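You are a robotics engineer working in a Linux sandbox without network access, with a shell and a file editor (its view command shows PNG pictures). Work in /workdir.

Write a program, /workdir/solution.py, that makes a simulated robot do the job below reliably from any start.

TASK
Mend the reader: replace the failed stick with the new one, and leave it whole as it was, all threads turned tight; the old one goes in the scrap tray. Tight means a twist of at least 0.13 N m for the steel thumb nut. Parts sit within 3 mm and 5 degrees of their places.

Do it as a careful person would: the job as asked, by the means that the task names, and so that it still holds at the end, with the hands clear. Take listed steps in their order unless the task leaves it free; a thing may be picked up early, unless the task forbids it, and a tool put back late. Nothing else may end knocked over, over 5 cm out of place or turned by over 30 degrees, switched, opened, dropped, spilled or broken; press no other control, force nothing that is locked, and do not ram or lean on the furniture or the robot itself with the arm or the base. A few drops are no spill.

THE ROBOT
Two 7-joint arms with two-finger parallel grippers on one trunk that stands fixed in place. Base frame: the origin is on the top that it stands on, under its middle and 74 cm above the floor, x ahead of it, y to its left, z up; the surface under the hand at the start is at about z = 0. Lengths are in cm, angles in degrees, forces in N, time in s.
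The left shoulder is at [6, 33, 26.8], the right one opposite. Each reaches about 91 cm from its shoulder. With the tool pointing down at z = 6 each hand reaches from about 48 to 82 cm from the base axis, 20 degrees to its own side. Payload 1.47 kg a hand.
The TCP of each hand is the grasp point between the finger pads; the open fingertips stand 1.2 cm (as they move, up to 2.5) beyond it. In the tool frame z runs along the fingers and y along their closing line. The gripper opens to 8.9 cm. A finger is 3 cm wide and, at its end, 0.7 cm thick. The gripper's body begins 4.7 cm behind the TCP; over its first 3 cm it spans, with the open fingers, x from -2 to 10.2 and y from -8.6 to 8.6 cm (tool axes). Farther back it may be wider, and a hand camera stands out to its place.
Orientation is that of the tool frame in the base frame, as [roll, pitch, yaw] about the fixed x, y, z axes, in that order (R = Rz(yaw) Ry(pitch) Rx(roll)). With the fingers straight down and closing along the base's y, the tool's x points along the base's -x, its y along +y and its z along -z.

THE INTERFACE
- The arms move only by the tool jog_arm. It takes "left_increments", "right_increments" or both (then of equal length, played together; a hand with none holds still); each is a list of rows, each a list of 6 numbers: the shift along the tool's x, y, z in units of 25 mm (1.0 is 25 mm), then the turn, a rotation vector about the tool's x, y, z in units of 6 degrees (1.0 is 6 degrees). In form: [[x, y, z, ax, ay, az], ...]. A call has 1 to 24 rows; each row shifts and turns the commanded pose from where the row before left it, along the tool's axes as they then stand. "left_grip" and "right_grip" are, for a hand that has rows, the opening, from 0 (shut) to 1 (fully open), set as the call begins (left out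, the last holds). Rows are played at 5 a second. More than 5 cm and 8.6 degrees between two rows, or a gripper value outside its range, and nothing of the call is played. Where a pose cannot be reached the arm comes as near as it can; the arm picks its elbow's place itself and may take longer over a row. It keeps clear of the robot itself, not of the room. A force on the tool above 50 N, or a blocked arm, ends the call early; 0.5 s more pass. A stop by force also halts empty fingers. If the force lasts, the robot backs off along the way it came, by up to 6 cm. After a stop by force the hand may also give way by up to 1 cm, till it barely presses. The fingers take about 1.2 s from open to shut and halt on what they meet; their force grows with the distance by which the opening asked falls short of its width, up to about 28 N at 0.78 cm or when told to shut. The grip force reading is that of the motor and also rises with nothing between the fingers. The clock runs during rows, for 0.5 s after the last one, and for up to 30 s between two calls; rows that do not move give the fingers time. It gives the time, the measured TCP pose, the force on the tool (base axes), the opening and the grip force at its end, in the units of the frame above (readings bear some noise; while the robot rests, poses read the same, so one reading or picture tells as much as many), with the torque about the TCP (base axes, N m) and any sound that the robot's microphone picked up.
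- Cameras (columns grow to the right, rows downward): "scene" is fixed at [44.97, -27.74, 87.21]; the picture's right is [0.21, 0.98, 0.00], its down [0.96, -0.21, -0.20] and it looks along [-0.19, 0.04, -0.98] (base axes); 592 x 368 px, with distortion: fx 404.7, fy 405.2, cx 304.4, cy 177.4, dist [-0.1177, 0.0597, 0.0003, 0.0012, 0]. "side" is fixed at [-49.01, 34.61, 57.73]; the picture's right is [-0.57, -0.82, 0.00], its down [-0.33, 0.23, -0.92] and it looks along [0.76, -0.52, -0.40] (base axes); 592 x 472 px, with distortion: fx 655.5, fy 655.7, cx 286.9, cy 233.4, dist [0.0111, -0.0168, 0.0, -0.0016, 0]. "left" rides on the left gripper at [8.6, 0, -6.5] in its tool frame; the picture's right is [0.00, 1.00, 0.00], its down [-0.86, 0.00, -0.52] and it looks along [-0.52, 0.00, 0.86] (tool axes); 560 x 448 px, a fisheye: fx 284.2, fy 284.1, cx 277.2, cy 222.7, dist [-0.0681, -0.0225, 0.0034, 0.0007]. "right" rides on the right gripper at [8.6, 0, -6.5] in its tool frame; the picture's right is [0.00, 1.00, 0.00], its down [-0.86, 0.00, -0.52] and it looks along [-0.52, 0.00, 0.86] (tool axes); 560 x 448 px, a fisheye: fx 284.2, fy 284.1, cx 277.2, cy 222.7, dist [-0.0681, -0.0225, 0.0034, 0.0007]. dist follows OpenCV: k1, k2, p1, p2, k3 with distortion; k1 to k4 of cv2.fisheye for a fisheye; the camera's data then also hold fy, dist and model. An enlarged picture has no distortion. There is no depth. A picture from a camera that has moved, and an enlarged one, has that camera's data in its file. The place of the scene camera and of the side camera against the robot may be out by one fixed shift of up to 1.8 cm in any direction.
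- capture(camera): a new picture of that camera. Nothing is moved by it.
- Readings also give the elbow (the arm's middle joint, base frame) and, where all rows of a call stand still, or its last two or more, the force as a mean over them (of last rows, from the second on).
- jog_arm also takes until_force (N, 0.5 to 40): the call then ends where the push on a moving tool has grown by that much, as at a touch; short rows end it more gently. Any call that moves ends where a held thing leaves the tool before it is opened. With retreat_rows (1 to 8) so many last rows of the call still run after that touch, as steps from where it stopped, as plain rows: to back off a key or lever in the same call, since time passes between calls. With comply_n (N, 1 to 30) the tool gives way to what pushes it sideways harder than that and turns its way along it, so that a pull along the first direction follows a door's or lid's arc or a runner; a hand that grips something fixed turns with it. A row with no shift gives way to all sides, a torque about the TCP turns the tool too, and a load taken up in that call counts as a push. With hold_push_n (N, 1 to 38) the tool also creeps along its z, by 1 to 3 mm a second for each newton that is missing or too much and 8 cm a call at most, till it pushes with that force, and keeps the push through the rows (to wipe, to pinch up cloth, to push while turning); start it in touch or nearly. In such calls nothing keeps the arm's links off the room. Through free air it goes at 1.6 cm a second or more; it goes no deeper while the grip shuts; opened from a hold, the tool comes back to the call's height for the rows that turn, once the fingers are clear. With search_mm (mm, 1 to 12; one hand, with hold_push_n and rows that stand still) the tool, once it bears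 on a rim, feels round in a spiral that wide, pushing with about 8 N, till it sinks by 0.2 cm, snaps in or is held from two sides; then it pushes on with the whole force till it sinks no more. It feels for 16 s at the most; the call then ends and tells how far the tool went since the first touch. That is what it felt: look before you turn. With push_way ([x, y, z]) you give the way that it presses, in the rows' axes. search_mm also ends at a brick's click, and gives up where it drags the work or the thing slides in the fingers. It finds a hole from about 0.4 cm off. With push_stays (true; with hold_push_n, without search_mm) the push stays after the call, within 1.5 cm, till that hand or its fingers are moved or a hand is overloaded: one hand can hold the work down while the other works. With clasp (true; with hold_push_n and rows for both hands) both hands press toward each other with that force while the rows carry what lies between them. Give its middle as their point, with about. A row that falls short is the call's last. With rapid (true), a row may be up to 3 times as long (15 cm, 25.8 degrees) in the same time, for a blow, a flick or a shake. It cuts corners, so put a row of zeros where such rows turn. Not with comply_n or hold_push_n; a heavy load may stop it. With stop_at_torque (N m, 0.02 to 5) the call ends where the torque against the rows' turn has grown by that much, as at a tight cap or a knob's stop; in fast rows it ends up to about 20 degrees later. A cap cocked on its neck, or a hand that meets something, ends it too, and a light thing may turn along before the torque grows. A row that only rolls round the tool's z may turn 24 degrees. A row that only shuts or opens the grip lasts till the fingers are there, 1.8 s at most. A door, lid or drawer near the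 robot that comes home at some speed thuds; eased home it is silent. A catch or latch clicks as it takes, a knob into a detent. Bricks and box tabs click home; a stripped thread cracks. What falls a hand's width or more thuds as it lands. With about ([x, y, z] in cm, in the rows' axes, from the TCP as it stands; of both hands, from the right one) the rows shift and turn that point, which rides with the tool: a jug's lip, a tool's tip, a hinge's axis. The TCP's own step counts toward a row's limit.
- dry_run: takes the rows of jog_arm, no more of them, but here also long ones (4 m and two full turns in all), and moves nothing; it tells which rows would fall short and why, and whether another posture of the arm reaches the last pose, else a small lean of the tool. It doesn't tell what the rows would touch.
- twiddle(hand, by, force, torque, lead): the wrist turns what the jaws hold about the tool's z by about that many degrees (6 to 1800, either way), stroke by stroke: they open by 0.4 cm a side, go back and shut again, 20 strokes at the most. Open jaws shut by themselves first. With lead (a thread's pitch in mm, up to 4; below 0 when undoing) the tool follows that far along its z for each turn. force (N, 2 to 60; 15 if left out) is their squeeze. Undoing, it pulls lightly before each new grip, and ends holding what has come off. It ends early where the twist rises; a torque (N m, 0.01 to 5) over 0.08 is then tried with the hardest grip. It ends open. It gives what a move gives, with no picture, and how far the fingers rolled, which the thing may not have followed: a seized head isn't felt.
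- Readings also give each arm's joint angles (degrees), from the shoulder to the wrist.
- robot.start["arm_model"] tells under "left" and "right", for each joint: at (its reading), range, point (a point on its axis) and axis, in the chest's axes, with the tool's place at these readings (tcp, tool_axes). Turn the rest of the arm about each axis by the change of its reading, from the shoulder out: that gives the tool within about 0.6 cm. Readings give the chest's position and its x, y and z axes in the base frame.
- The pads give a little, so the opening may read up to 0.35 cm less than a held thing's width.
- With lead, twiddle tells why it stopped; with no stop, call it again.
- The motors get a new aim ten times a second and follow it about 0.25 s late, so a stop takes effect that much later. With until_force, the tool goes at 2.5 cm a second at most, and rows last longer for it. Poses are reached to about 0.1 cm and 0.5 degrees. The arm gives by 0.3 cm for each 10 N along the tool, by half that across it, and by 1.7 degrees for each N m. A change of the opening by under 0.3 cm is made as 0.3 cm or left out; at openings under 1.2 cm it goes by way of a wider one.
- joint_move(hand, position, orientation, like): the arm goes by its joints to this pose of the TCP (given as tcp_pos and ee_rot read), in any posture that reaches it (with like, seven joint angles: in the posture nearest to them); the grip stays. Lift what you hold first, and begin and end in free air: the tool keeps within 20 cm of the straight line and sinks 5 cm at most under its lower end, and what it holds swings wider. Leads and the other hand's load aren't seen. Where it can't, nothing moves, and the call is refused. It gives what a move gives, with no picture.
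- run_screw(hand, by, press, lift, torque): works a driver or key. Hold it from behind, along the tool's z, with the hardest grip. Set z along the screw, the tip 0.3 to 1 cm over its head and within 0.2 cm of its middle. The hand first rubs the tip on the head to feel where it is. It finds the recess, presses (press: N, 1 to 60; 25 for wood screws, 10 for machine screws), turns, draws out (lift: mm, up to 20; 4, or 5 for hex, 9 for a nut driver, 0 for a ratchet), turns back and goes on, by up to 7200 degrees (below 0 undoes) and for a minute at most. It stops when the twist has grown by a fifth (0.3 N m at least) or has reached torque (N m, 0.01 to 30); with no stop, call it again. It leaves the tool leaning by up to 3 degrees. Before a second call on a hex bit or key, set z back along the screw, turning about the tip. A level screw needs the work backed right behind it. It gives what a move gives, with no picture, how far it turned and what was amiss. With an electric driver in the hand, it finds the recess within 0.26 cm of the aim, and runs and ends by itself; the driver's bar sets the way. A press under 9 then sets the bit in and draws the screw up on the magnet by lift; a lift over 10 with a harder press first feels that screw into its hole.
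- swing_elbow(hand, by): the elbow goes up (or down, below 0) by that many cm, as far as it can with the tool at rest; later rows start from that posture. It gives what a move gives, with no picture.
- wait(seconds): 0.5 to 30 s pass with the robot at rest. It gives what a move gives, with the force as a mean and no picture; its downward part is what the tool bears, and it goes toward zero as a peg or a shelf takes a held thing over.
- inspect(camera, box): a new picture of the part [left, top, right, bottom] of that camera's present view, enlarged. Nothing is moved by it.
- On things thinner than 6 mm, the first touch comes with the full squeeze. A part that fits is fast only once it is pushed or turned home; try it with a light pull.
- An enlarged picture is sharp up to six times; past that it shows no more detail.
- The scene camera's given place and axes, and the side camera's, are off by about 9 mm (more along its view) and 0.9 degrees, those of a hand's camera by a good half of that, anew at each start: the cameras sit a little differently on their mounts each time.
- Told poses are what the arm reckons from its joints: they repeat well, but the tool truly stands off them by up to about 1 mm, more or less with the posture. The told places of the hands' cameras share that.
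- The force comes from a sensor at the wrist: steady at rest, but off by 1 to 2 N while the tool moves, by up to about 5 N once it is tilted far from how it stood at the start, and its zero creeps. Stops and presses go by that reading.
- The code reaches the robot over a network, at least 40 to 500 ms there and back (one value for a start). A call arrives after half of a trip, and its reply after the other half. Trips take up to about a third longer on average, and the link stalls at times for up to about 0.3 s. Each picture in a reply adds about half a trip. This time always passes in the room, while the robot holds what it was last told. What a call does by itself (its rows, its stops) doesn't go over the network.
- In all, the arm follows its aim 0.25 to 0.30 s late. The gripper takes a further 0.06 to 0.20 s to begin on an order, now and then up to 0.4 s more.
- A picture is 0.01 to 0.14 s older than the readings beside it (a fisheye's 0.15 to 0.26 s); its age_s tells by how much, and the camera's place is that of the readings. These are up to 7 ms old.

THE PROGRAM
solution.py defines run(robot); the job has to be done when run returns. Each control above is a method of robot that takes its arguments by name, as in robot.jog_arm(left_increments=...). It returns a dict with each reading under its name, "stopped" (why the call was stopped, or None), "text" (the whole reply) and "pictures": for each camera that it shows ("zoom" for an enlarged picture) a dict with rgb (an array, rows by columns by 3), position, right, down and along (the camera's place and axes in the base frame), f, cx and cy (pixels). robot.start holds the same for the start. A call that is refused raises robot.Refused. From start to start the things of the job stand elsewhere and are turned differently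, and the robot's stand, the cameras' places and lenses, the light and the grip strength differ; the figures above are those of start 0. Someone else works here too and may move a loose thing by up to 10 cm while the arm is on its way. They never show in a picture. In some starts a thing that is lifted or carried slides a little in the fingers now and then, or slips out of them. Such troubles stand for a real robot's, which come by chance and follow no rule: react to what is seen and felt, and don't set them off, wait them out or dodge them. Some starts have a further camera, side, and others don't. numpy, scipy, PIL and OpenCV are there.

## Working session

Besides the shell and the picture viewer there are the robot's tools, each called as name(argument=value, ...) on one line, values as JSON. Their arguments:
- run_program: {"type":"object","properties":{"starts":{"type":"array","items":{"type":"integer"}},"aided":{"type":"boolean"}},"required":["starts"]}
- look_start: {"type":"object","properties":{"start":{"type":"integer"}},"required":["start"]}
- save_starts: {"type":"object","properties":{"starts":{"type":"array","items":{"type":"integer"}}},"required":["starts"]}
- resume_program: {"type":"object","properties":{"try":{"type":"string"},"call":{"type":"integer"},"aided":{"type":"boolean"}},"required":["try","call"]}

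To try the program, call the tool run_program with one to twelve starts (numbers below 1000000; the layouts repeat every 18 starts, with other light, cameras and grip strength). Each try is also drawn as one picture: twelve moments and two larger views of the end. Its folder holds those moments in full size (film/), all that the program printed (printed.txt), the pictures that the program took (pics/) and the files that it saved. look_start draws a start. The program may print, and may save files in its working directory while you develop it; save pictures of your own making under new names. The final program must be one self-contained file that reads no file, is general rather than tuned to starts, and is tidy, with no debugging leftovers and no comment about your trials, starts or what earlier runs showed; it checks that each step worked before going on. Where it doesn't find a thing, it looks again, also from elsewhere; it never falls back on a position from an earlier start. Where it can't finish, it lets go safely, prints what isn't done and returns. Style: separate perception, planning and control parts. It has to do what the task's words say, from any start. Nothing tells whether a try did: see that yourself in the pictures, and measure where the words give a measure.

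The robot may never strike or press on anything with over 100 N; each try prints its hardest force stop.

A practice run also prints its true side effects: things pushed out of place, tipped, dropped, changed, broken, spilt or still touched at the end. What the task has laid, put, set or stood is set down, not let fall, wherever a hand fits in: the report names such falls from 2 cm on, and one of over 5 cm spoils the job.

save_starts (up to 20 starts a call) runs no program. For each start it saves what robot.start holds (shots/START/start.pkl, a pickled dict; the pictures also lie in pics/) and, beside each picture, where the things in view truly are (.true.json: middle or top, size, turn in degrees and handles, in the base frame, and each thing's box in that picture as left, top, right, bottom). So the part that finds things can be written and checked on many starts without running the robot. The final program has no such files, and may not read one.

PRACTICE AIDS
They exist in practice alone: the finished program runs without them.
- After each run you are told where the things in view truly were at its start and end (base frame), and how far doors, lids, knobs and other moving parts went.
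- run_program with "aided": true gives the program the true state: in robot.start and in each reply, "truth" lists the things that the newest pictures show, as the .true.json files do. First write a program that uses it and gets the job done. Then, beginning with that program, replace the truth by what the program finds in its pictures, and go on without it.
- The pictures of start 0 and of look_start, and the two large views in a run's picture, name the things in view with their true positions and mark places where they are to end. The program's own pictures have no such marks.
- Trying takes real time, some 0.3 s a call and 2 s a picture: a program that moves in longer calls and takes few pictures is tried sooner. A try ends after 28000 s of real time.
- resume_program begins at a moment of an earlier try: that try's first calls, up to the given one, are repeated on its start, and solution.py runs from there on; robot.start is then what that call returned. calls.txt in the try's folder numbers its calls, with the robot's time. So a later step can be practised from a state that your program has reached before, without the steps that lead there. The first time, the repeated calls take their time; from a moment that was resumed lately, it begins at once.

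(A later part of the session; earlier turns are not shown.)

run_program(starts=[42,43,44,45,46,47,48,49,50,51,52,53], aided=true)

```text
start 42: the program ran to its end; ended at 163 s after 111 calls; force stops 0; side effects: none; picture: runs/034_start42/film.png
truly, at the start (base frame, cm): reader base middle [18.1, 5.8, 2.0], turned -55.0 degrees; heat sink middle [18.1, 5.8, 3.1], turned -55.0 degrees; fan hood middle [18.1, 5.8, 3.8], turned -55.0 degrees; new stick middle [12.8, -19.3, 0.4], turned 9.0 degrees; steel thumb nut middle [13.5, 12.3, 3.5], turned -55.0 degrees; steel thumb nut middle [22.7, -0.8, 3.5], turned -55.0 degrees; scrap tray top [30.6, -15.4, 0.4], turned -32.0 degrees; reader leaflet middle [55.8, -6.3, 13.3], turned -91.0 degrees; side panel middle [38.5, 26.7, 5.8], turned -90.0 degrees; side panel middle [42.1, 26.7, 5.8], turned -90.0 degrees; scrap tray middle [30.6, -15.4, 1.1], turned -32.0 degrees; dust filter middle [20.5, 29.1, 4.0], turned -90.0 degrees; red thumb nut middle [28.5, 18.2, 0.6], turned -90.0 degrees; red thumb nut middle [28.5, 23.7, 0.6], turned -90.0 degrees; case fan middle [20.5, 25.7, 2.9], turned -90.0 degrees; backup cell middle [19.5, 19.2, 2.5], turned -90.0 degrees
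truly, at the end (base frame, cm): reader base middle [18.1, 5.8, 2.0], turned -55.0 degrees; heat sink middle [18.1, 5.8, 3.1], turned -55.0 degrees; fan hood middle [18.1, 5.8, 3.8], turned -55.0 degrees; new stick middle [12.8, -19.3, 0.4], turned 9.0 degrees; steel thumb nut middle [13.5, 12.3, 3.5], turned -55.0 degrees; steel thumb nut middle [22.7, -0.8, 3.5], turned -55.0 degrees; scrap tray top [30.6, -15.4, 0.4], turned -32.0 degrees
== 0 [0 0s] find the reader, the new stick and the tray
[105 145s] Could not find the reader, the new stick and the tray: the left camera could not be calibrated.
[111 163s] Not done: find the reader, the new stick and the tray; undo the first nut; put the first nut aside; undo the second nut; put the second nut aside; take the hood off; take the heat sink off; look into the reader; pull the plug; draw the old stick from its socket; put the old stick in the tray; lay the new stick in; push the new stick home; push the plug in; put the heat sink on; put the hood on; put the first nut on; tighten the first nut; put the second nut on; tighten the second nut; check the work.
END calls 111 sim 163 real 268 cpu 46

start 43: the program ran to its end; ended at 1547 s after 861 calls; force stops 0; side effects: none; picture: runs/034_start43/film.png
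truly, at the start (base frame, cm): reader base middle [36.9, -3.7, 2.0], turned -64.0 degrees; heat sink middle [36.9, -3.7, 3.1], turned -64.0 degrees; fan hood middle [36.9, -3.7, 3.8], turned -64.0 degrees; new stick middle [34.5, -24.7, 0.4], turned 27.0 degrees; steel thumb nut middle [33.4, 3.5, 3.5], turned -64.0 degrees; steel thumb nut middle [40.5, -10.8, 3.5], turned -64.0 degrees; failed stick middle [37.1, -3.9, 1.8], turned 26.0 degrees; scrap tray top [15.9, -14.6, 0.4], turned 4.0 degrees; reader leaflet middle [61.2, -12.6, 13.3], turned -90.0 degrees; red thumb nut middle [33.5, 18.2, 0.6], turned -90.0 degrees; side panel middle [43.5, 26.7, 5.8], turned -90.0 degrees; side panel middle [47.1, 26.7, 5.8], turned -90.0 degrees; backup cell middle [24.5, 19.2, 2.5], turned -90.0 degrees; red thumb nut middle [33.5, 23.7, 0.6], turned -90.0 degrees; case fan middle [25.5, 25.7, 2.9], turned -90.0 degrees; side panel holder middle [45.0, 26.7, 0.8], turned -90.0 degrees
truly, at the end (base frame, cm): reader base middle [36.9, -3.7, 2.0], turned -63.0 degrees; heat sink middle [36.9, -3.7, 3.1], turned -63.0 degrees; fan hood middle [37.0, -3.8, 3.8], turned -63.0 degrees; new stick middle [37.0, -4.0, 1.8], turned 27.0 degrees; steel thumb nut middle [33.3, 3.4, 3.5], turned 28.0 degrees; steel thumb nut middle [40.5, -10.9, 3.5], turned 55.0 degrees; failed stick middle [15.7, -14.7, 0.8], turned 94.0 degrees; scrap tray top [15.9, -14.6, 0.4], turned 4.0 degrees
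== 0 [0 0s] find the reader, the new stick and the tray
== 1 [52 102s] undo the first nut
== 2 [162 301s] put the first nut aside
== 3 [178 328s] undo the second nut
== 4 [287 512s] put the second nut aside
== 5 [303 540s] take the hood off
== 6 [319 570s] take the heat sink off
== 7 [335 601s] look into the reader
== 8 [338 604s] pull the plug
== 9 [387 710s] draw the old stick from its socket
== 10 [438 802s] put the old stick in the tray
== 11 [467 846s] lay the new stick in
== 12 [484 879s] push the new stick home
== 13 [531 969s] push the plug in
== 14 [562 1024s] put the heat sink on
== 15 [579 1055s] put the hood on
== 16 [596 1086s] put the first nut on
== 17 [625 1123s] tighten the first nut
== 18 [731 1312s] put the second nut on
== 19 [755 1348s] tighten the second nut
== 20 [856 1532s] check the work
[861 1547s] The reader is mended.
END calls 861 sim 1547 real 2035 cpu 61

start 44: the program ran to its end; ended at 1991 s after 1069 calls; force stops 0; side effects: none; picture: runs/034_start44/film.png
truly, at the start (base frame, cm): reader base middle [19.3, 2.0, 2.0], turned -108.0 degrees; heat sink middle [19.3, 2.0, 3.1], turned -108.0 degrees; fan hood middle [19.3, 2.0, 3.8], turned -108.0 degrees; new stick middle [21.9, -29.2, 0.4], turned 15.0 degrees; steel thumb nut middle [21.7, 9.6, 3.5], turned -108.0 degrees; steel thumb nut middle [16.9, -5.6, 3.5], turned -108.0 degrees; scrap tray top [35.8, -21.1, 0.4], turned -76.0 degrees; reader leaflet middle [61.9, -15.9, 13.3], turned -85.0 degrees; side panel middle [43.5, 21.7, 5.8], turned -90.0 degrees; side panel middle [47.1, 21.7, 5.8], turned -90.0 degrees; red thumb nut middle [33.5, 13.2, 0.6], turned -90.0 degrees; backup cell middle [24.5, 14.2, 2.5], turned -90.0 degrees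; red thumb nut middle [33.5, 18.7, 0.6], turned -90.0 degrees; case fan middle [25.5, 20.7, 2.9], turned -90.0 degrees; dust filter middle [25.5, 24.1, 4.0], turned -90.0 degrees; side panel holder middle [45.0, 21.7, 0.8], turned -90.0 degrees
truly, at the end (base frame, cm): reader base middle [19.7, 2.7, 2.0], turned -110.0 degrees; heat sink middle [19.7, 2.7, 3.1], turned -110.0 degrees; fan hood middle [19.8, 2.8, 3.8], turned -110.0 degrees; new stick middle [19.6, 2.4, 1.8], turned -20.0 degrees; steel thumb nut middle [22.4, 10.2, 3.5], turned -116.0 degrees; steel thumb nut middle [16.9, -4.8, 3.5], turned -170.0 degrees; failed stick middle [35.9, -21.4, 0.8], turned 14.0 degrees; scrap tray top [35.8, -21.1, 0.4], turned -76.0 degrees
== 0 [0 0s] find the reader, the new stick and the tray
== 1 [52 111s] undo the first nut
== 2 [164 318s] put the first nut aside
== 3 [180 346s] undo the second nut
== 4 [288 536s] put the second nut aside
== 5 [304 565s] take the hood off
== 6 [319 596s] take the heat sink off
== 7 [339 629s] look into the reader
== 8 [342 632s] pull the plug
== 9 [391 741s] draw the old stick from its socket
== 10 [434 821s] put the old stick in the tray
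== 11 [458 862s] lay the new stick in
== 12 [488 933s] push the new stick home
== 13 [540 1031s] push the plug in
== 14 [568 1084s] put the heat sink on
== 15 [585 1115s] put the hood on
== 16 [607 1157s] put the first nut on
== 17 [637 1201s] tighten the first nut
== 18 [744 1406s] put the second nut on
== 19 [765 1444s] tighten the second nut
[1063 1970s] Could not tighten the second nut: the second nut does not come tight on the hood.
[1069 1990s] Not done: tighten the second nut; check the work.
END calls 1069 sim 1990 real 2762 cpu 71

start 45: the program ran to its end; ended at 1628 s after 852 calls; force stops 0; side effects: none; picture: runs/034_start45/film.png
truly, at the start (base frame, cm): reader base middle [22.1, -12.9, 2.0], turned -52.0 degrees; heat sink middle [22.1, -12.9, 3.1], turned -52.0 degrees; fan hood middle [22.1, -12.9, 3.8], turned -52.0 degrees; new stick middle [10.5, -22.9, 0.4], turned -8.0 degrees; steel thumb nut middle [17.1, -6.6, 3.5], turned -52.0 degrees; steel thumb nut middle [27.0, -19.2, 3.5], turned -52.0 degrees; failed stick middle [22.3, -13.2, 1.8], turned 38.0 degrees; scrap tray top [25.0, -33.3, 0.4], turned -90.0 degrees; reader leaflet middle [47.3, -21.8, 13.3], turned -78.0 degrees; side panel middle [37.1, 16.7, 5.8], turned -90.0 degrees; side panel middle [33.5, 16.7, 5.8], turned -90.0 degrees; red thumb nut middle [23.5, 8.2, 0.6], turned -90.0 degrees; side panel holder middle [35.0, 16.7, 0.8], turned -90.0 degrees; scrap tray middle [25.0, -33.3, 1.1], turned -90.0 degrees; red thumb nut middle [23.5, 13.7, 0.6], turned -90.0 degrees; backup cell middle [14.5, 9.2, 2.5], turned -90.0 degrees
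truly, at the end (base frame, cm): reader base middle [22.0, -12.7, 2.0], turned -52.0 degrees; heat sink middle [22.0, -12.7, 3.1], turned -53.0 degrees; fan hood middle [22.1, -12.8, 3.8], turned -53.0 degrees; steel thumb nut middle [33.3, -25.4, 0.6], turned -80.0 degrees; steel thumb nut middle [26.9, -19.0, 3.9], turned 6.0 degrees; failed stick middle [24.9, -33.0, 0.8], turned -180.0 degrees; scrap tray top [25.0, -33.3, 0.4], turned -90.0 degrees
== 0 [0 0s] find the reader, the new stick and the tray
== 1 [54 112s] undo the first nut
== 2 [164 329s] put the first nut aside
== 3 [184 362s] undo the second nut
== 4 [292 561s] put the second nut aside
== 5 [308 592s] take the hood off
== 6 [324 626s] take the heat sink off
== 7 [341 668s] look into the reader
== 8 [344 672s] pull the plug
[387 774s] Trouble: the plug slipped out of the fingers; looking for it.
== 9 [419 827s] draw the old stick from its socket
== 10 [474 931s] put the old stick in the tray
[483 950s] Trouble: the old stick slipped out of the fingers; looking for it.
[502 996s] Trouble: the old stick is not where it fell; looking for it.
[520 1028s] Trouble: the old stick is not where it fell; looking for it.
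== 11 [592 1191s] lay the new stick in
== 12 [620 1251s] push the new stick home
== 13 [669 1355s] push the plug in
== 14 [697 1412s] put the heat sink on
== 15 [717 1455s] put the hood on
== 16 [740 1497s] put the first nut on
== 17 [774 1541s] tighten the first nut
[846 1611s] Could not tighten the first nut: no hand gets over the first nut.
[852 1628s] Not done: tighten the first nut; put the second nut on; tighten the second nut; check the work.
END calls 852 sim 1628 real 1925 cpu 124

start 46: the program ran to its end; ended at 1329 s after 762 calls; force stops 0; side effects: none; picture: runs/034_start46/film.png
truly, at the start (base frame, cm): reader base middle [21.5, 2.7, 2.0], turned -88.0 degrees; heat sink middle [21.5, 2.7, 3.1], turned -88.0 degrees; fan hood middle [21.5, 2.7, 3.8], turned -88.0 degrees; new stick middle [27.9, -12.6, 0.4], turned 3.0 degrees; steel thumb nut middle [21.2, 10.7, 3.5], turned -88.0 degrees; steel thumb nut middle [21.7, -5.3, 3.5], turned -88.0 degrees; scrap tray top [35.0, -23.3, 0.4], turned -90.0 degrees; side panel middle [43.5, 26.7, 5.8], turned -90.0 degrees; side panel middle [47.1, 26.7, 5.8], turned -90.0 degrees; red thumb nut middle [33.5, 18.2, 0.6], turned -90.0 degrees; side panel holder middle [45.0, 26.7, 0.8], turned -90.0 degrees; reader leaflet middle [61.2, -15.5, 13.3], turned -86.0 degrees; red thumb nut middle [33.5, 23.7, 0.6], turned -90.0 degrees; scrap tray middle [35.0, -23.3, 1.1], turned -90.0 degrees; backup cell middle [24.5, 19.2, 2.5], turned -90.0 degrees; red thumb nut middle [33.5, 29.2, 0.6], turned -90.0 degrees
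truly, at the end (base frame, cm): reader base middle [21.6, 2.7, 2.0], turned -88.0 degrees; heat sink middle [21.6, 2.8, 3.1], turned -88.0 degrees; fan hood middle [21.7, 2.7, 3.8], turned -88.0 degrees; new stick middle [21.6, 2.4, 1.8], turned 2.0 degrees; retaining plug middle [21.5, 6.9, 1.8], turned 139.0 degrees; steel thumb nut middle [42.0, -9.9, 0.6], turned 12.0 degrees; steel thumb nut middle [43.6, 2.3, 1.1], turned -117.0 degrees; failed stick middle [35.0, -23.6, 0.8], turned 180.0 degrees; scrap tray top [35.0, -23.3, 0.4], turned -90.0 degrees
== 0 [0 0s] find the reader, the new stick and the tray
== 1 [52 101s] undo the first nut
== 2 [162 287s] put the first nut aside
== 3 [178 314s] undo the second nut
== 4 [286 488s] put the second nut aside
== 5 [303 517s] take the hood off
== 6 [319 547s] take the heat sink off
== 7 [335 575s] look into the reader
== 8 [338 578s] pull the plug
== 9 [385 671s] draw the old stick from its socket
== 10 [432 757s] put the old stick in the tray
== 11 [457 789s] lay the new stick in
== 12 [474 816s] push the new stick home
== 13 [524 903s] push the plug in
== 14 [552 950s] put the heat sink on
== 15 [569 976s] put the hood on
== 16 [591 1012s] put the first nut on
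[606 1050s] Trouble: the first nut slipped out of the fingers; looking for it.
[756 1303s] Trouble: no hand reaches there; trying another way.
[756 1303s] Trouble: no hand reaches there; trying another way.
[756 1303s] Trouble: no hand reaches there; trying another way.
[756 1303s] Trouble: no hand reaches there; trying another way.
[756 1303s] Trouble: no hand reaches there; trying another way.
[756 1303s] Trouble: no hand reaches there; trying another way.
[756 1303s] Could not put the first nut on: the first nut does not go into its place.
[762 1329s] Not done: put the first nut on; tighten the first nut; put the second nut on; tighten the second nut; check the work.
END calls 762 sim 1329 real 1582 cpu 109

start 47: the program ran to its end; ended at 1562 s after 851 calls; force stops 0; side effects: none; picture: runs/034_start47/film.png
truly, at the start (base frame, cm): reader base middle [24.2, -6.5, 2.0], turned -87.0 degrees; heat sink middle [24.2, -6.5, 3.1], turned -87.0 degrees; fan hood middle [24.2, -6.5, 3.8], turned -87.0 degrees; new stick middle [11.3, -13.2, 0.4], turned -18.0 degrees; steel thumb nut middle [23.8, 1.5, 3.5], turned -87.0 degrees; steel thumb nut middle [24.6, -14.5, 3.5], turned -87.0 degrees; scrap tray top [35.7, -22.7, 0.4], turned 111.0 degrees; reader leaflet middle [61.4, -14.4, 13.3], turned -78.0 degrees; scrap tray middle [35.7, -22.7, 1.1], turned 111.0 degrees; side panel middle [47.1, 21.7, 5.8], turned -90.0 degrees; side panel middle [43.5, 21.7, 5.8], turned -90.0 degrees; red thumb nut middle [33.5, 13.2, 0.6], turned -90.0 degrees; side panel holder middle [45.0, 21.7, 0.8], turned -90.0 degrees; red thumb nut middle [33.5, 18.7, 0.6], turned -90.0 degrees; backup cell middle [24.5, 14.2, 2.5], turned -90.0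 degrees; case fan middle [25.5, 20.7, 2.9], turned -90.0 degrees
truly, at the end (base frame, cm): reader base middle [24.4, -6.4, 2.0], turned -88.0 degrees; heat sink middle [24.4, -6.4, 3.1], turned -89.0 degrees; fan hood middle [24.4, -6.5, 3.8], turned -89.0 degrees; new stick middle [24.4, -6.8, 1.8], turned 2.0 degrees; retaining plug middle [24.2, -2.2, 1.8], turned -58.0 degrees; steel thumb nut middle [24.1, 1.6, 3.5], turned -41.0 degrees; steel thumb nut middle [24.6, -14.4, 3.5], turned 3.0 degrees; failed stick middle [35.7, -22.1, 0.8], turned -159.0 degrees; scrap tray top [35.7, -22.7, 0.4], turned 111.0 degrees
== 0 [0 0s] find the reader, the new stick and the tray
== 1 [54 104s] undo the first nut
== 2 [164 301s] put the first nut aside
== 3 [180 329s] undo the second nut
== 4 [288 510s] put the second nut aside
== 5 [304 539s] take the hood off
== 6 [319 568s] take the heat sink off
== 7 [337 599s] look into the reader
== 8 [340 603s] pull the plug
== 9 [388 708s] draw the old stick from its socket
== 10 [433 783s] put the old stick in the tray
== 11 [454 817s] lay the new stick in
== 12 [480 876s] push the new stick home
== 13 [528 967s] push the plug in
== 14 [558 1023s] put the heat sink on
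== 15 [575 1055s] put the hood on
== 16 [598 1095s] put the first nut on
== 17 [619 1133s] tighten the first nut
== 18 [720 1316s] put the second nut on
== 19 [741 1351s] tighten the second nut
== 20 [844 1544s] check the work
[851 1562s] The reader is mended.
END calls 851 sim 1562 real 2019 cpu 61

start 48: the program ran to its end; ended at 1618 s after 876 calls; force stops 0; side effects: none; picture: runs/034_start48/film.png
truly, at the start (base frame, cm): reader base middle [32.8, -4.5, 2.0], turned -50.0 degrees; heat sink middle [32.8, -4.5, 3.1], turned -50.0 degrees; fan hood middle [32.8, -4.5, 3.8], turned -50.0 degrees; new stick middle [18.9, -10.0, 0.4], turned 26.0 degrees; retaining plug middle [30.1, -1.3, 1.8], turned -50.0 degrees; steel thumb nut middle [27.7, 1.7, 3.5], turned -50.0 degrees; steel thumb nut middle [38.0, -10.6, 3.5], turned -50.0 degrees; failed stick middle [33.0, -4.7, 1.8], turned 40.0 degrees; scrap tray top [35.0, -23.3, 0.4], turned -90.0 degrees; reader leaflet middle [57.7, -14.8, 13.3], turned -96.0 degrees; scrap tray middle [35.0, -23.3, 1.1], turned -90.0 degrees; side panel middle [43.5, 26.7, 5.8], turned -90.0 degrees; red thumb nut middle [33.5, 18.2, 0.6], turned -90.0 degrees; side panel middle [47.1, 26.7, 5.8], turned -90.0 degrees; backup cell middle [24.5, 19.2, 2.5], turned -90.0 degrees; red thumb nut middle [33.5, 23.7, 0.6], turned -90.0 degrees
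truly, at the end (base frame, cm): reader base middle [32.9, -4.6, 2.0], turned -50.0 degrees; heat sink middle [32.9, -4.6, 3.1], turned -50.0 degrees; fan hood middle [32.8, -4.6, 3.8], turned -50.0 degrees; new stick middle [33.1, -4.9, 1.8], turned 40.0 degrees; retaining plug middle [30.2, -1.4, 1.8], turned -140.0 degrees; steel thumb nut middle [27.7, 1.5, 3.5], turned 73.0 degrees; steel thumb nut middle [38.1, -10.7, 3.5], turned 46.0 degrees; failed stick middle [35.1, -23.5, 0.8], turned 0.0 degrees; scrap tray top [35.0, -23.3, 0.4], turned -90.0 degrees
== 0 [0 0s] find the reader, the new stick and the tray
== 1 [52 104s] undo the first nut
== 2 [166 314s] put the first nut aside
== 3 [182 341s] undo the second nut
== 4 [290 531s] put the second nut aside
== 5 [306 558s] take the hood off
== 6 [321 588s] take the heat sink off
[333 611s] Trouble: the heat sink slipped out of the fingers; looking for it.
== 7 [358 655s] look into the reader
== 8 [361 659s] pull the plug
== 9 [414 761s] draw the old stick from its socket
== 10 [461 852s] put the old stick in the tray
== 11 [480 888s] lay the new stick in
== 12 [499 919s] push the new stick home
== 13 [548 1013s] push the plug in
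== 14 [587 1084s] put the heat sink on
== 15 [604 1116s] put the hood on
== 16 [621 1148s] put the first nut on
== 17 [642 1182s] tighten the first nut
== 18 [746 1379s] put the second nut on
== 19 [768 1416s] tighten the second nut
== 20 [871 1602s] check the work
[876 1617s] The reader is mended.
END calls 876 sim 1617 real 2100 cpu 68

start 49: the program ran to its end; ended at 1095 s after 538 calls; force stops 0; side effects: none; picture: runs/034_start49/film.png
truly, at the start (base frame, cm): reader base middle [25.6, -4.8, 2.0], turned -78.0 degrees; heat sink middle [25.6, -4.8, 3.1], turned -78.0 degrees; fan hood middle [25.6, -4.8, 3.8], turned -78.0 degrees; new stick middle [15.1, -23.6, 0.4], turned 29.0 degrees; steel thumb nut middle [24.0, 3.0, 3.5], turned -78.0 degrees; steel thumb nut middle [27.2, -12.6, 3.5], turned -78.0 degrees; scrap tray top [32.2, -21.7, 0.4], turned 10.0 degrees; side panel middle [42.1, 16.7, 5.8], turned -90.0 degrees; side panel middle [38.5, 16.7, 5.8], turned -90.0 degrees; reader leaflet middle [56.1, -21.5, 13.3], turned -88.0 degrees; side panel holder middle [40.0, 16.7, 0.8], turned -90.0 degrees; red thumb nut middle [28.5, 8.2, 0.6], turned -90.0 degrees; red thumb nut middle [28.5, 13.7, 0.6], turned -90.0 degrees; red thumb nut middle [28.5, 19.2, 0.6], turned -90.0 degrees; backup cell middle [19.5, 9.2, 2.5], turned -90.0 degrees; case fan middle [20.5, 15.7, 2.9], turned -90.0 degrees
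truly, at the end (base frame, cm): reader base middle [25.5, -4.7, 2.0], turned -79.0 degrees; heat sink middle [36.9, -2.3, 0.9], turned -64.0 degrees; fan hood middle [55.1, 14.2, 1.2], turned -108.0 degrees; new stick middle [15.1, -23.6, 0.4], turned 29.0 degrees; retaining plug middle [59.4, 6.9, 1.3], turned -33.0 degrees; steel thumb nut middle [59.4, 6.9, 0.6], turned 13.0 degrees; steel thumb nut middle [5.6, -15.8, 0.6], turned 73.0 degrees; failed stick middle [28.4, -23.7, 0.8], turned -70.0 degrees; scrap tray top [28.1, -23.6, 0.4], turned 20.0 degrees
== 0 [0 0s] find the reader, the new stick and the tray
== 1 [62 136s] undo the first nut
== 2 [172 349s] put the first nut aside
== 3 [188 379s] undo the second nut
== 4 [298 582s] put the second nut aside
== 5 [317 625s] take the hood off
== 6 [339 691s] take the heat sink off
== 7 [356 730s] look into the reader
== 8 [360 738s] pull the plug
== 9 [409 854s] draw the old stick from its socket
== 10 [456 954s] put the old stick in the tray
== 11 [486 1014s] lay the new stick in
[532 1078s] Could not lay the new stick in: the new stick could not be picked up.
[538 1095s] Not done: lay the new stick in; push the new stick home; push the plug in; put the heat sink on; put the hood on; put the first nut on; tighten the first nut; put the second nut on; tighten the second nut; check the work.
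END calls 538 sim 1095 real 1245 cpu 49

start 50: the program ran to its end; ended at 1517 s after 854 calls; force stops 0; side effects: none; picture: runs/034_start50/film.png
truly, at the start (base frame, cm): reader base middle [30.4, 2.1, 2.0], turned -106.0 degrees; heat sink middle [30.4, 2.1, 3.1], turned -106.0 degrees; fan hood middle [30.4, 2.1, 3.8], turned -106.0 degrees; new stick middle [20.7, -17.0, 0.4], turned 33.0 degrees; steel thumb nut middle [32.7, 9.8, 3.5], turned -106.0 degrees; steel thumb nut middle [28.2, -5.5, 3.5], turned -106.0 degrees; scrap tray top [30.0, -23.3, 0.4], turned -90.0 degrees; side panel middle [42.1, 26.7, 5.8], turned -90.0 degrees; side panel middle [38.5, 26.7, 5.8], turned -90.0 degrees; reader leaflet middle [59.1, -7.6, 13.3], turned -85.0 degrees; side panel holder middle [40.0, 26.7, 0.8], turned -90.0 degrees; red thumb nut middle [28.5, 18.2, 0.6], turned -90.0 degrees; red thumb nut middle [28.5, 23.7, 0.6], turned -90.0 degrees; scrap tray middle [30.0, -23.3, 1.1], turned -90.0 degrees; red thumb nut middle [28.5, 29.2, 0.6], turned -90.0 degrees; backup cell middle [19.5, 19.2, 2.5], turned -90.0 degrees
truly, at the end (base frame, cm): reader base middle [30.4, 2.1, 2.0], turned -107.0 degrees; heat sink middle [30.4, 2.0, 3.1], turned -107.0 degrees; fan hood middle [30.5, 2.0, 3.8], turned -107.0 degrees; new stick middle [30.3, 1.8, 1.8], turned -17.0 degrees; retaining plug middle [31.6, 6.1, 1.8], turned -106.0 degrees; steel thumb nut middle [32.7, 9.7, 3.5], turned 18.0 degrees; steel thumb nut middle [28.1, -5.6, 3.5], turned -12.0 degrees; failed stick middle [30.1, -22.1, 0.8], turned -180.0 degrees; scrap tray top [30.0, -23.3, 0.4], turned -90.0 degrees
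== 0 [0 0s] find the reader, the new stick and the tray
== 1 [52 103s] undo the first nut
== 2 [162 297s] put the first nut aside
== 3 [178 324s] undo the second nut
== 4 [286 505s] put the second nut aside
== 5 [302 533s] take the hood off
== 6 [318 563s] take the heat sink off
== 7 [334 591s] look into the reader
== 8 [337 594s] pull the plug
== 9 [383 684s] draw the old stick from its socket
== 10 [430 756s] put the old stick in the tray
== 11 [450 796s] lay the new stick in
== 12 [478 849s] push the new stick home
== 13 [524 936s] push the plug in
== 14 [552 983s] put the heat sink on
== 15 [569 1014s] put the hood on
== 16 [586 1041s] put the first nut on
== 17 [605 1072s] tighten the first nut
== 18 [709 1257s] put the second nut on
== 19 [743 1320s] tighten the second nut
== 20 [849 1503s] check the work
[854 1517s] The reader is mended.
END calls 854 sim 1517 real 1979 cpu 62

start 51: the program ran to its end; ended at 1600 s after 748 calls; force stops 0; side effects: none; picture: runs/034_start51/film.png
truly, at the start (base frame, cm): reader base middle [25.6, -34.8, 2.0], turned -134.0 degrees; heat sink middle [25.6, -34.8, 3.1], turned -134.0 degrees; fan hood middle [25.6, -34.8, 3.8], turned -134.0 degrees; new stick middle [33.8, -61.1, 0.4], turned 8.0 degrees; steel thumb nut middle [31.1, -29.0, 3.5], turned -134.0 degrees; steel thumb nut middle [20.1, -40.6, 3.5], turned -134.0 degrees; scrap tray top [17.9, -53.9, 0.4], turned 96.0 degrees; side panel middle [47.1, -8.3, 5.8], turned -90.0 degrees; side panel middle [43.5, -8.3, 5.8], turned -90.0 degrees; side panel holder middle [45.0, -8.3, 0.8], turned -90.0 degrees; red thumb nut middle [33.5, -0.3, 0.6], turned -90.0 degrees; red thumb nut middle [33.5, -5.8, 0.6], turned -90.0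 degrees; top plate middle [46.5, 17.2, 1.5], turned -90.0 degrees; red thumb nut middle [33.5, -11.3, 0.6], turned -90.0 degrees; controller card middle [25.5, 0.9, 4.3], turned -90.0 degrees; raid leaflet middle [66.9, 24.2, 13.3], turned -90.0 degrees
truly, at the end (base frame, cm): reader base middle [27.1, -36.8, 2.0], turned -115.0 degrees; heat sink middle [21.8, -35.8, 1.5], turned -115.0 degrees; fan hood middle [41.5, -30.9, 1.2], turned -88.0 degrees; new stick middle [27.0, -37.1, 1.8], turned -25.0 degrees; retaining plug middle [28.8, -33.0, 1.8], turned 98.0 degrees; steel thumb nut middle [35.5, -23.6, 0.6], turned -41.0 degrees; steel thumb nut middle [24.9, -22.0, 0.6], turned -145.0 degrees; failed stick middle [18.1, -54.5, 0.8], turned -174.0 degrees; scrap tray top [17.9, -53.9, 0.4], turned 96.0 degrees
== 0 [0 0s] find the reader, the new stick and the tray
== 1 [51 112s] undo the first nut
== 2 [169 348s] put the first nut aside
[186 385s] Trouble: the first nut slipped out of the fingers; looking for it.
== 3 [244 517s] undo the second nut
== 4 [352 727s] put the second nut aside
== 5 [368 756s] take the hood off
== 6 [384 788s] take the heat sink off
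== 7 [402 831s] look into the reader
== 8 [417 876s] pull the plug
== 9 [460 972s] draw the old stick from its socket
== 10 [512 1091s] put the old stick in the tray
== 11 [540 1154s] lay the new stick in
== 12 [558 1188s] push the new stick home
== 13 [599 1266s] push the plug in
== 14 [627 1321s] put the heat sink on
[708 1489s] Trouble: the heat sink slipped out of the fingers; looking for it.
[740 1582s] Could not put the heat sink on: the left arm did not get there (out of reach).
[748 1600s] Not done: put the heat sink on; put the hood on; put the first nut on; tighten the first nut; put the second nut on; tighten the second nut; check the work.
END calls 748 sim 1600 real 1839 cpu 81

start 52: the program ran to its end; ended at 1510 s after 844 calls; force stops 0; side effects: none; picture: runs/034_start52/film.png
truly, at the start (base frame, cm): reader base middle [32.4, -2.9, 2.0], turned -121.0 degrees; heat sink middle [32.4, -2.9, 3.1], turned -121.0 degrees; fan hood middle [32.4, -2.9, 3.8], turned -121.0 degrees; new stick middle [16.4, -21.3, 0.4], turned 38.0 degrees; steel thumb nut middle [36.6, 3.9, 3.5], turned -121.0 degrees; steel thumb nut middle [28.3, -9.7, 3.5], turned -121.0 degrees; scrap tray top [30.0, -23.3, 0.4], turned -90.0 degrees; reader leaflet middle [57.1, -14.8, 13.3], turned -84.0 degrees; side panel middle [38.5, 26.7, 5.8], turned -90.0 degrees; side panel middle [42.1, 26.7, 5.8], turned -90.0 degrees; red thumb nut middle [28.5, 18.2, 0.6], turned -90.0 degrees; side panel holder middle [40.0, 26.7, 0.8], turned -90.0 degrees; red thumb nut middle [28.5, 23.7, 0.6], turned -90.0 degrees; backup cell middle [19.5, 19.2, 2.5], turned -90.0 degrees; scrap tray middle [30.0, -23.3, 1.1], turned -90.0 degrees; case fan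 middle [20.5, 25.7, 2.9], turned -90.0 degrees
truly, at the end (base frame, cm): reader base middle [32.4, -2.9, 2.0], turned -122.0 degrees; heat sink middle [32.4, -2.9, 3.1], turned -121.0 degrees; fan hood middle [32.4, -2.9, 3.8], turned -121.0 degrees; new stick middle [32.2, -3.2, 1.8], turned -32.0 degrees; retaining plug middle [34.6, 0.7, 1.8], turned -94.0 degrees; steel thumb nut middle [36.6, 3.9, 3.5], turned 57.0 degrees; steel thumb nut middle [28.2, -9.7, 3.5], turned -56.0 degrees; failed stick middle [30.0, -23.0, 0.8], turned 0.0 degrees; scrap tray top [30.0, -23.3, 0.4], turned -90.0 degrees
== 0 [0 0s] find the reader, the new stick and the tray
== 1 [52 103s] undo the first nut
== 2 [162 296s] put the first nut aside
== 3 [178 323s] undo the second nut
== 4 [286 502s] put the second nut aside
== 5 [302 530s] take the hood off
== 6 [317 560s] take the heat sink off
== 7 [332 587s] look into the reader
== 8 [335 591s] pull the plug
== 9 [384 689s] draw the old stick from its socket
== 10 [427 760s] put the old stick in the tray
== 11 [447 798s] lay the new stick in
== 12 [475 849s] push the new stick home
== 13 [522 938s] push the plug in
== 14 [549 983s] put the heat sink on
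== 15 [576 1019s] put the hood on
== 16 [596 1054s] put the first nut on
== 17 [613 1079s] tighten the first nut
== 18 [715 1260s] put the second nut on
== 19 [737 1310s] tighten the second nut
== 20 [839 1496s] check the work
[844 1510s] The reader is mended.
END calls 844 sim 1510 real 1912 cpu 60

start 53: the program ran to its end; ended at 1477 s after 857 calls; force stops 0; side effects: none; picture: runs/034_start53/film.png
truly, at the start (base frame, cm): reader base middle [36.8, -5.4, 2.0], turned -69.0 degrees; heat sink middle [36.8, -5.4, 3.1], turned -69.0 degrees; fan hood middle [36.8, -5.4, 3.8], turned -69.0 degrees; new stick middle [22.9, -25.4, 0.4], turned 39.0 degrees; steel thumb nut middle [34.0, 2.1, 3.5], turned -69.0 degrees; steel thumb nut middle [39.6, -12.9, 3.5], turned -69.0 degrees; scrap tray top [19.3, -7.9, 0.4], turned 111.0 degrees; reader leaflet middle [60.9, -17.9, 13.3], turned -81.0 degrees; side panel middle [47.1, 21.7, 5.8], turned -90.0 degrees; side panel middle [43.5, 21.7, 5.8], turned -90.0 degrees; side panel holder middle [45.0, 21.7, 0.8], turned -90.0 degrees; red thumb nut middle [33.5, 13.2, 0.6], turned -90.0 degrees; red thumb nut middle [33.5, 18.7, 0.6], turned -90.0 degrees; backup cell middle [24.5, 14.2, 2.5], turned -90.0 degrees; red thumb nut middle [33.5, 24.2, 0.6], turned -90.0 degrees; case fan middle [25.5, 20.7, 2.9], turned -90.0 degrees
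truly, at the end (base frame, cm): reader base middle [36.7, -5.4, 2.0], turned -69.0 degrees; heat sink middle [36.8, -5.4, 3.1], turned -70.0 degrees; fan hood middle [36.8, -5.5, 3.8], turned -70.0 degrees; new stick middle [36.9, -5.7, 1.8], turned 21.0 degrees; steel thumb nut middle [33.9, 2.1, 3.5], turned 19.0 degrees; steel thumb nut middle [39.5, -12.9, 3.5], turned 57.0 degrees; failed stick middle [19.4, -8.0, 0.8], turned -159.0 degrees; scrap tray top [19.3, -7.9, 0.4], turned 111.0 degrees
== 0 [0 0s] find the reader, the new stick and the tray
== 1 [54 100s] undo the first nut
== 2 [164 293s] put the first nut aside
== 3 [180 317s] undo the second nut
== 4 [288 493s] put the second nut aside
== 5 [305 524s] take the hood off
== 6 [321 554s] take the heat sink off
== 7 [337 582s] look into the reader
== 8 [341 590s] pull the plug
== 9 [389 688s] draw the old stick from its socket
== 10 [441 779s] put the old stick in the tray
== 11 [462 811s] lay the new stick in
== 12 [483 840s] push the new stick home
== 13 [530 924s] push the plug in
== 14 [561 975s] put the heat sink on
== 15 [578 1005s] put the hood on
== 16 [604 1048s] put the first nut on
== 17 [621 1073s] tighten the first nut
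== 18 [729 1253s] put the second nut on
== 19 [750 1288s] tighten the second nut
== 20 [852 1464s] check the work
[857 1477s] The reader is mended.
END calls 857 sim 1477 real 1961 cpu 62
```

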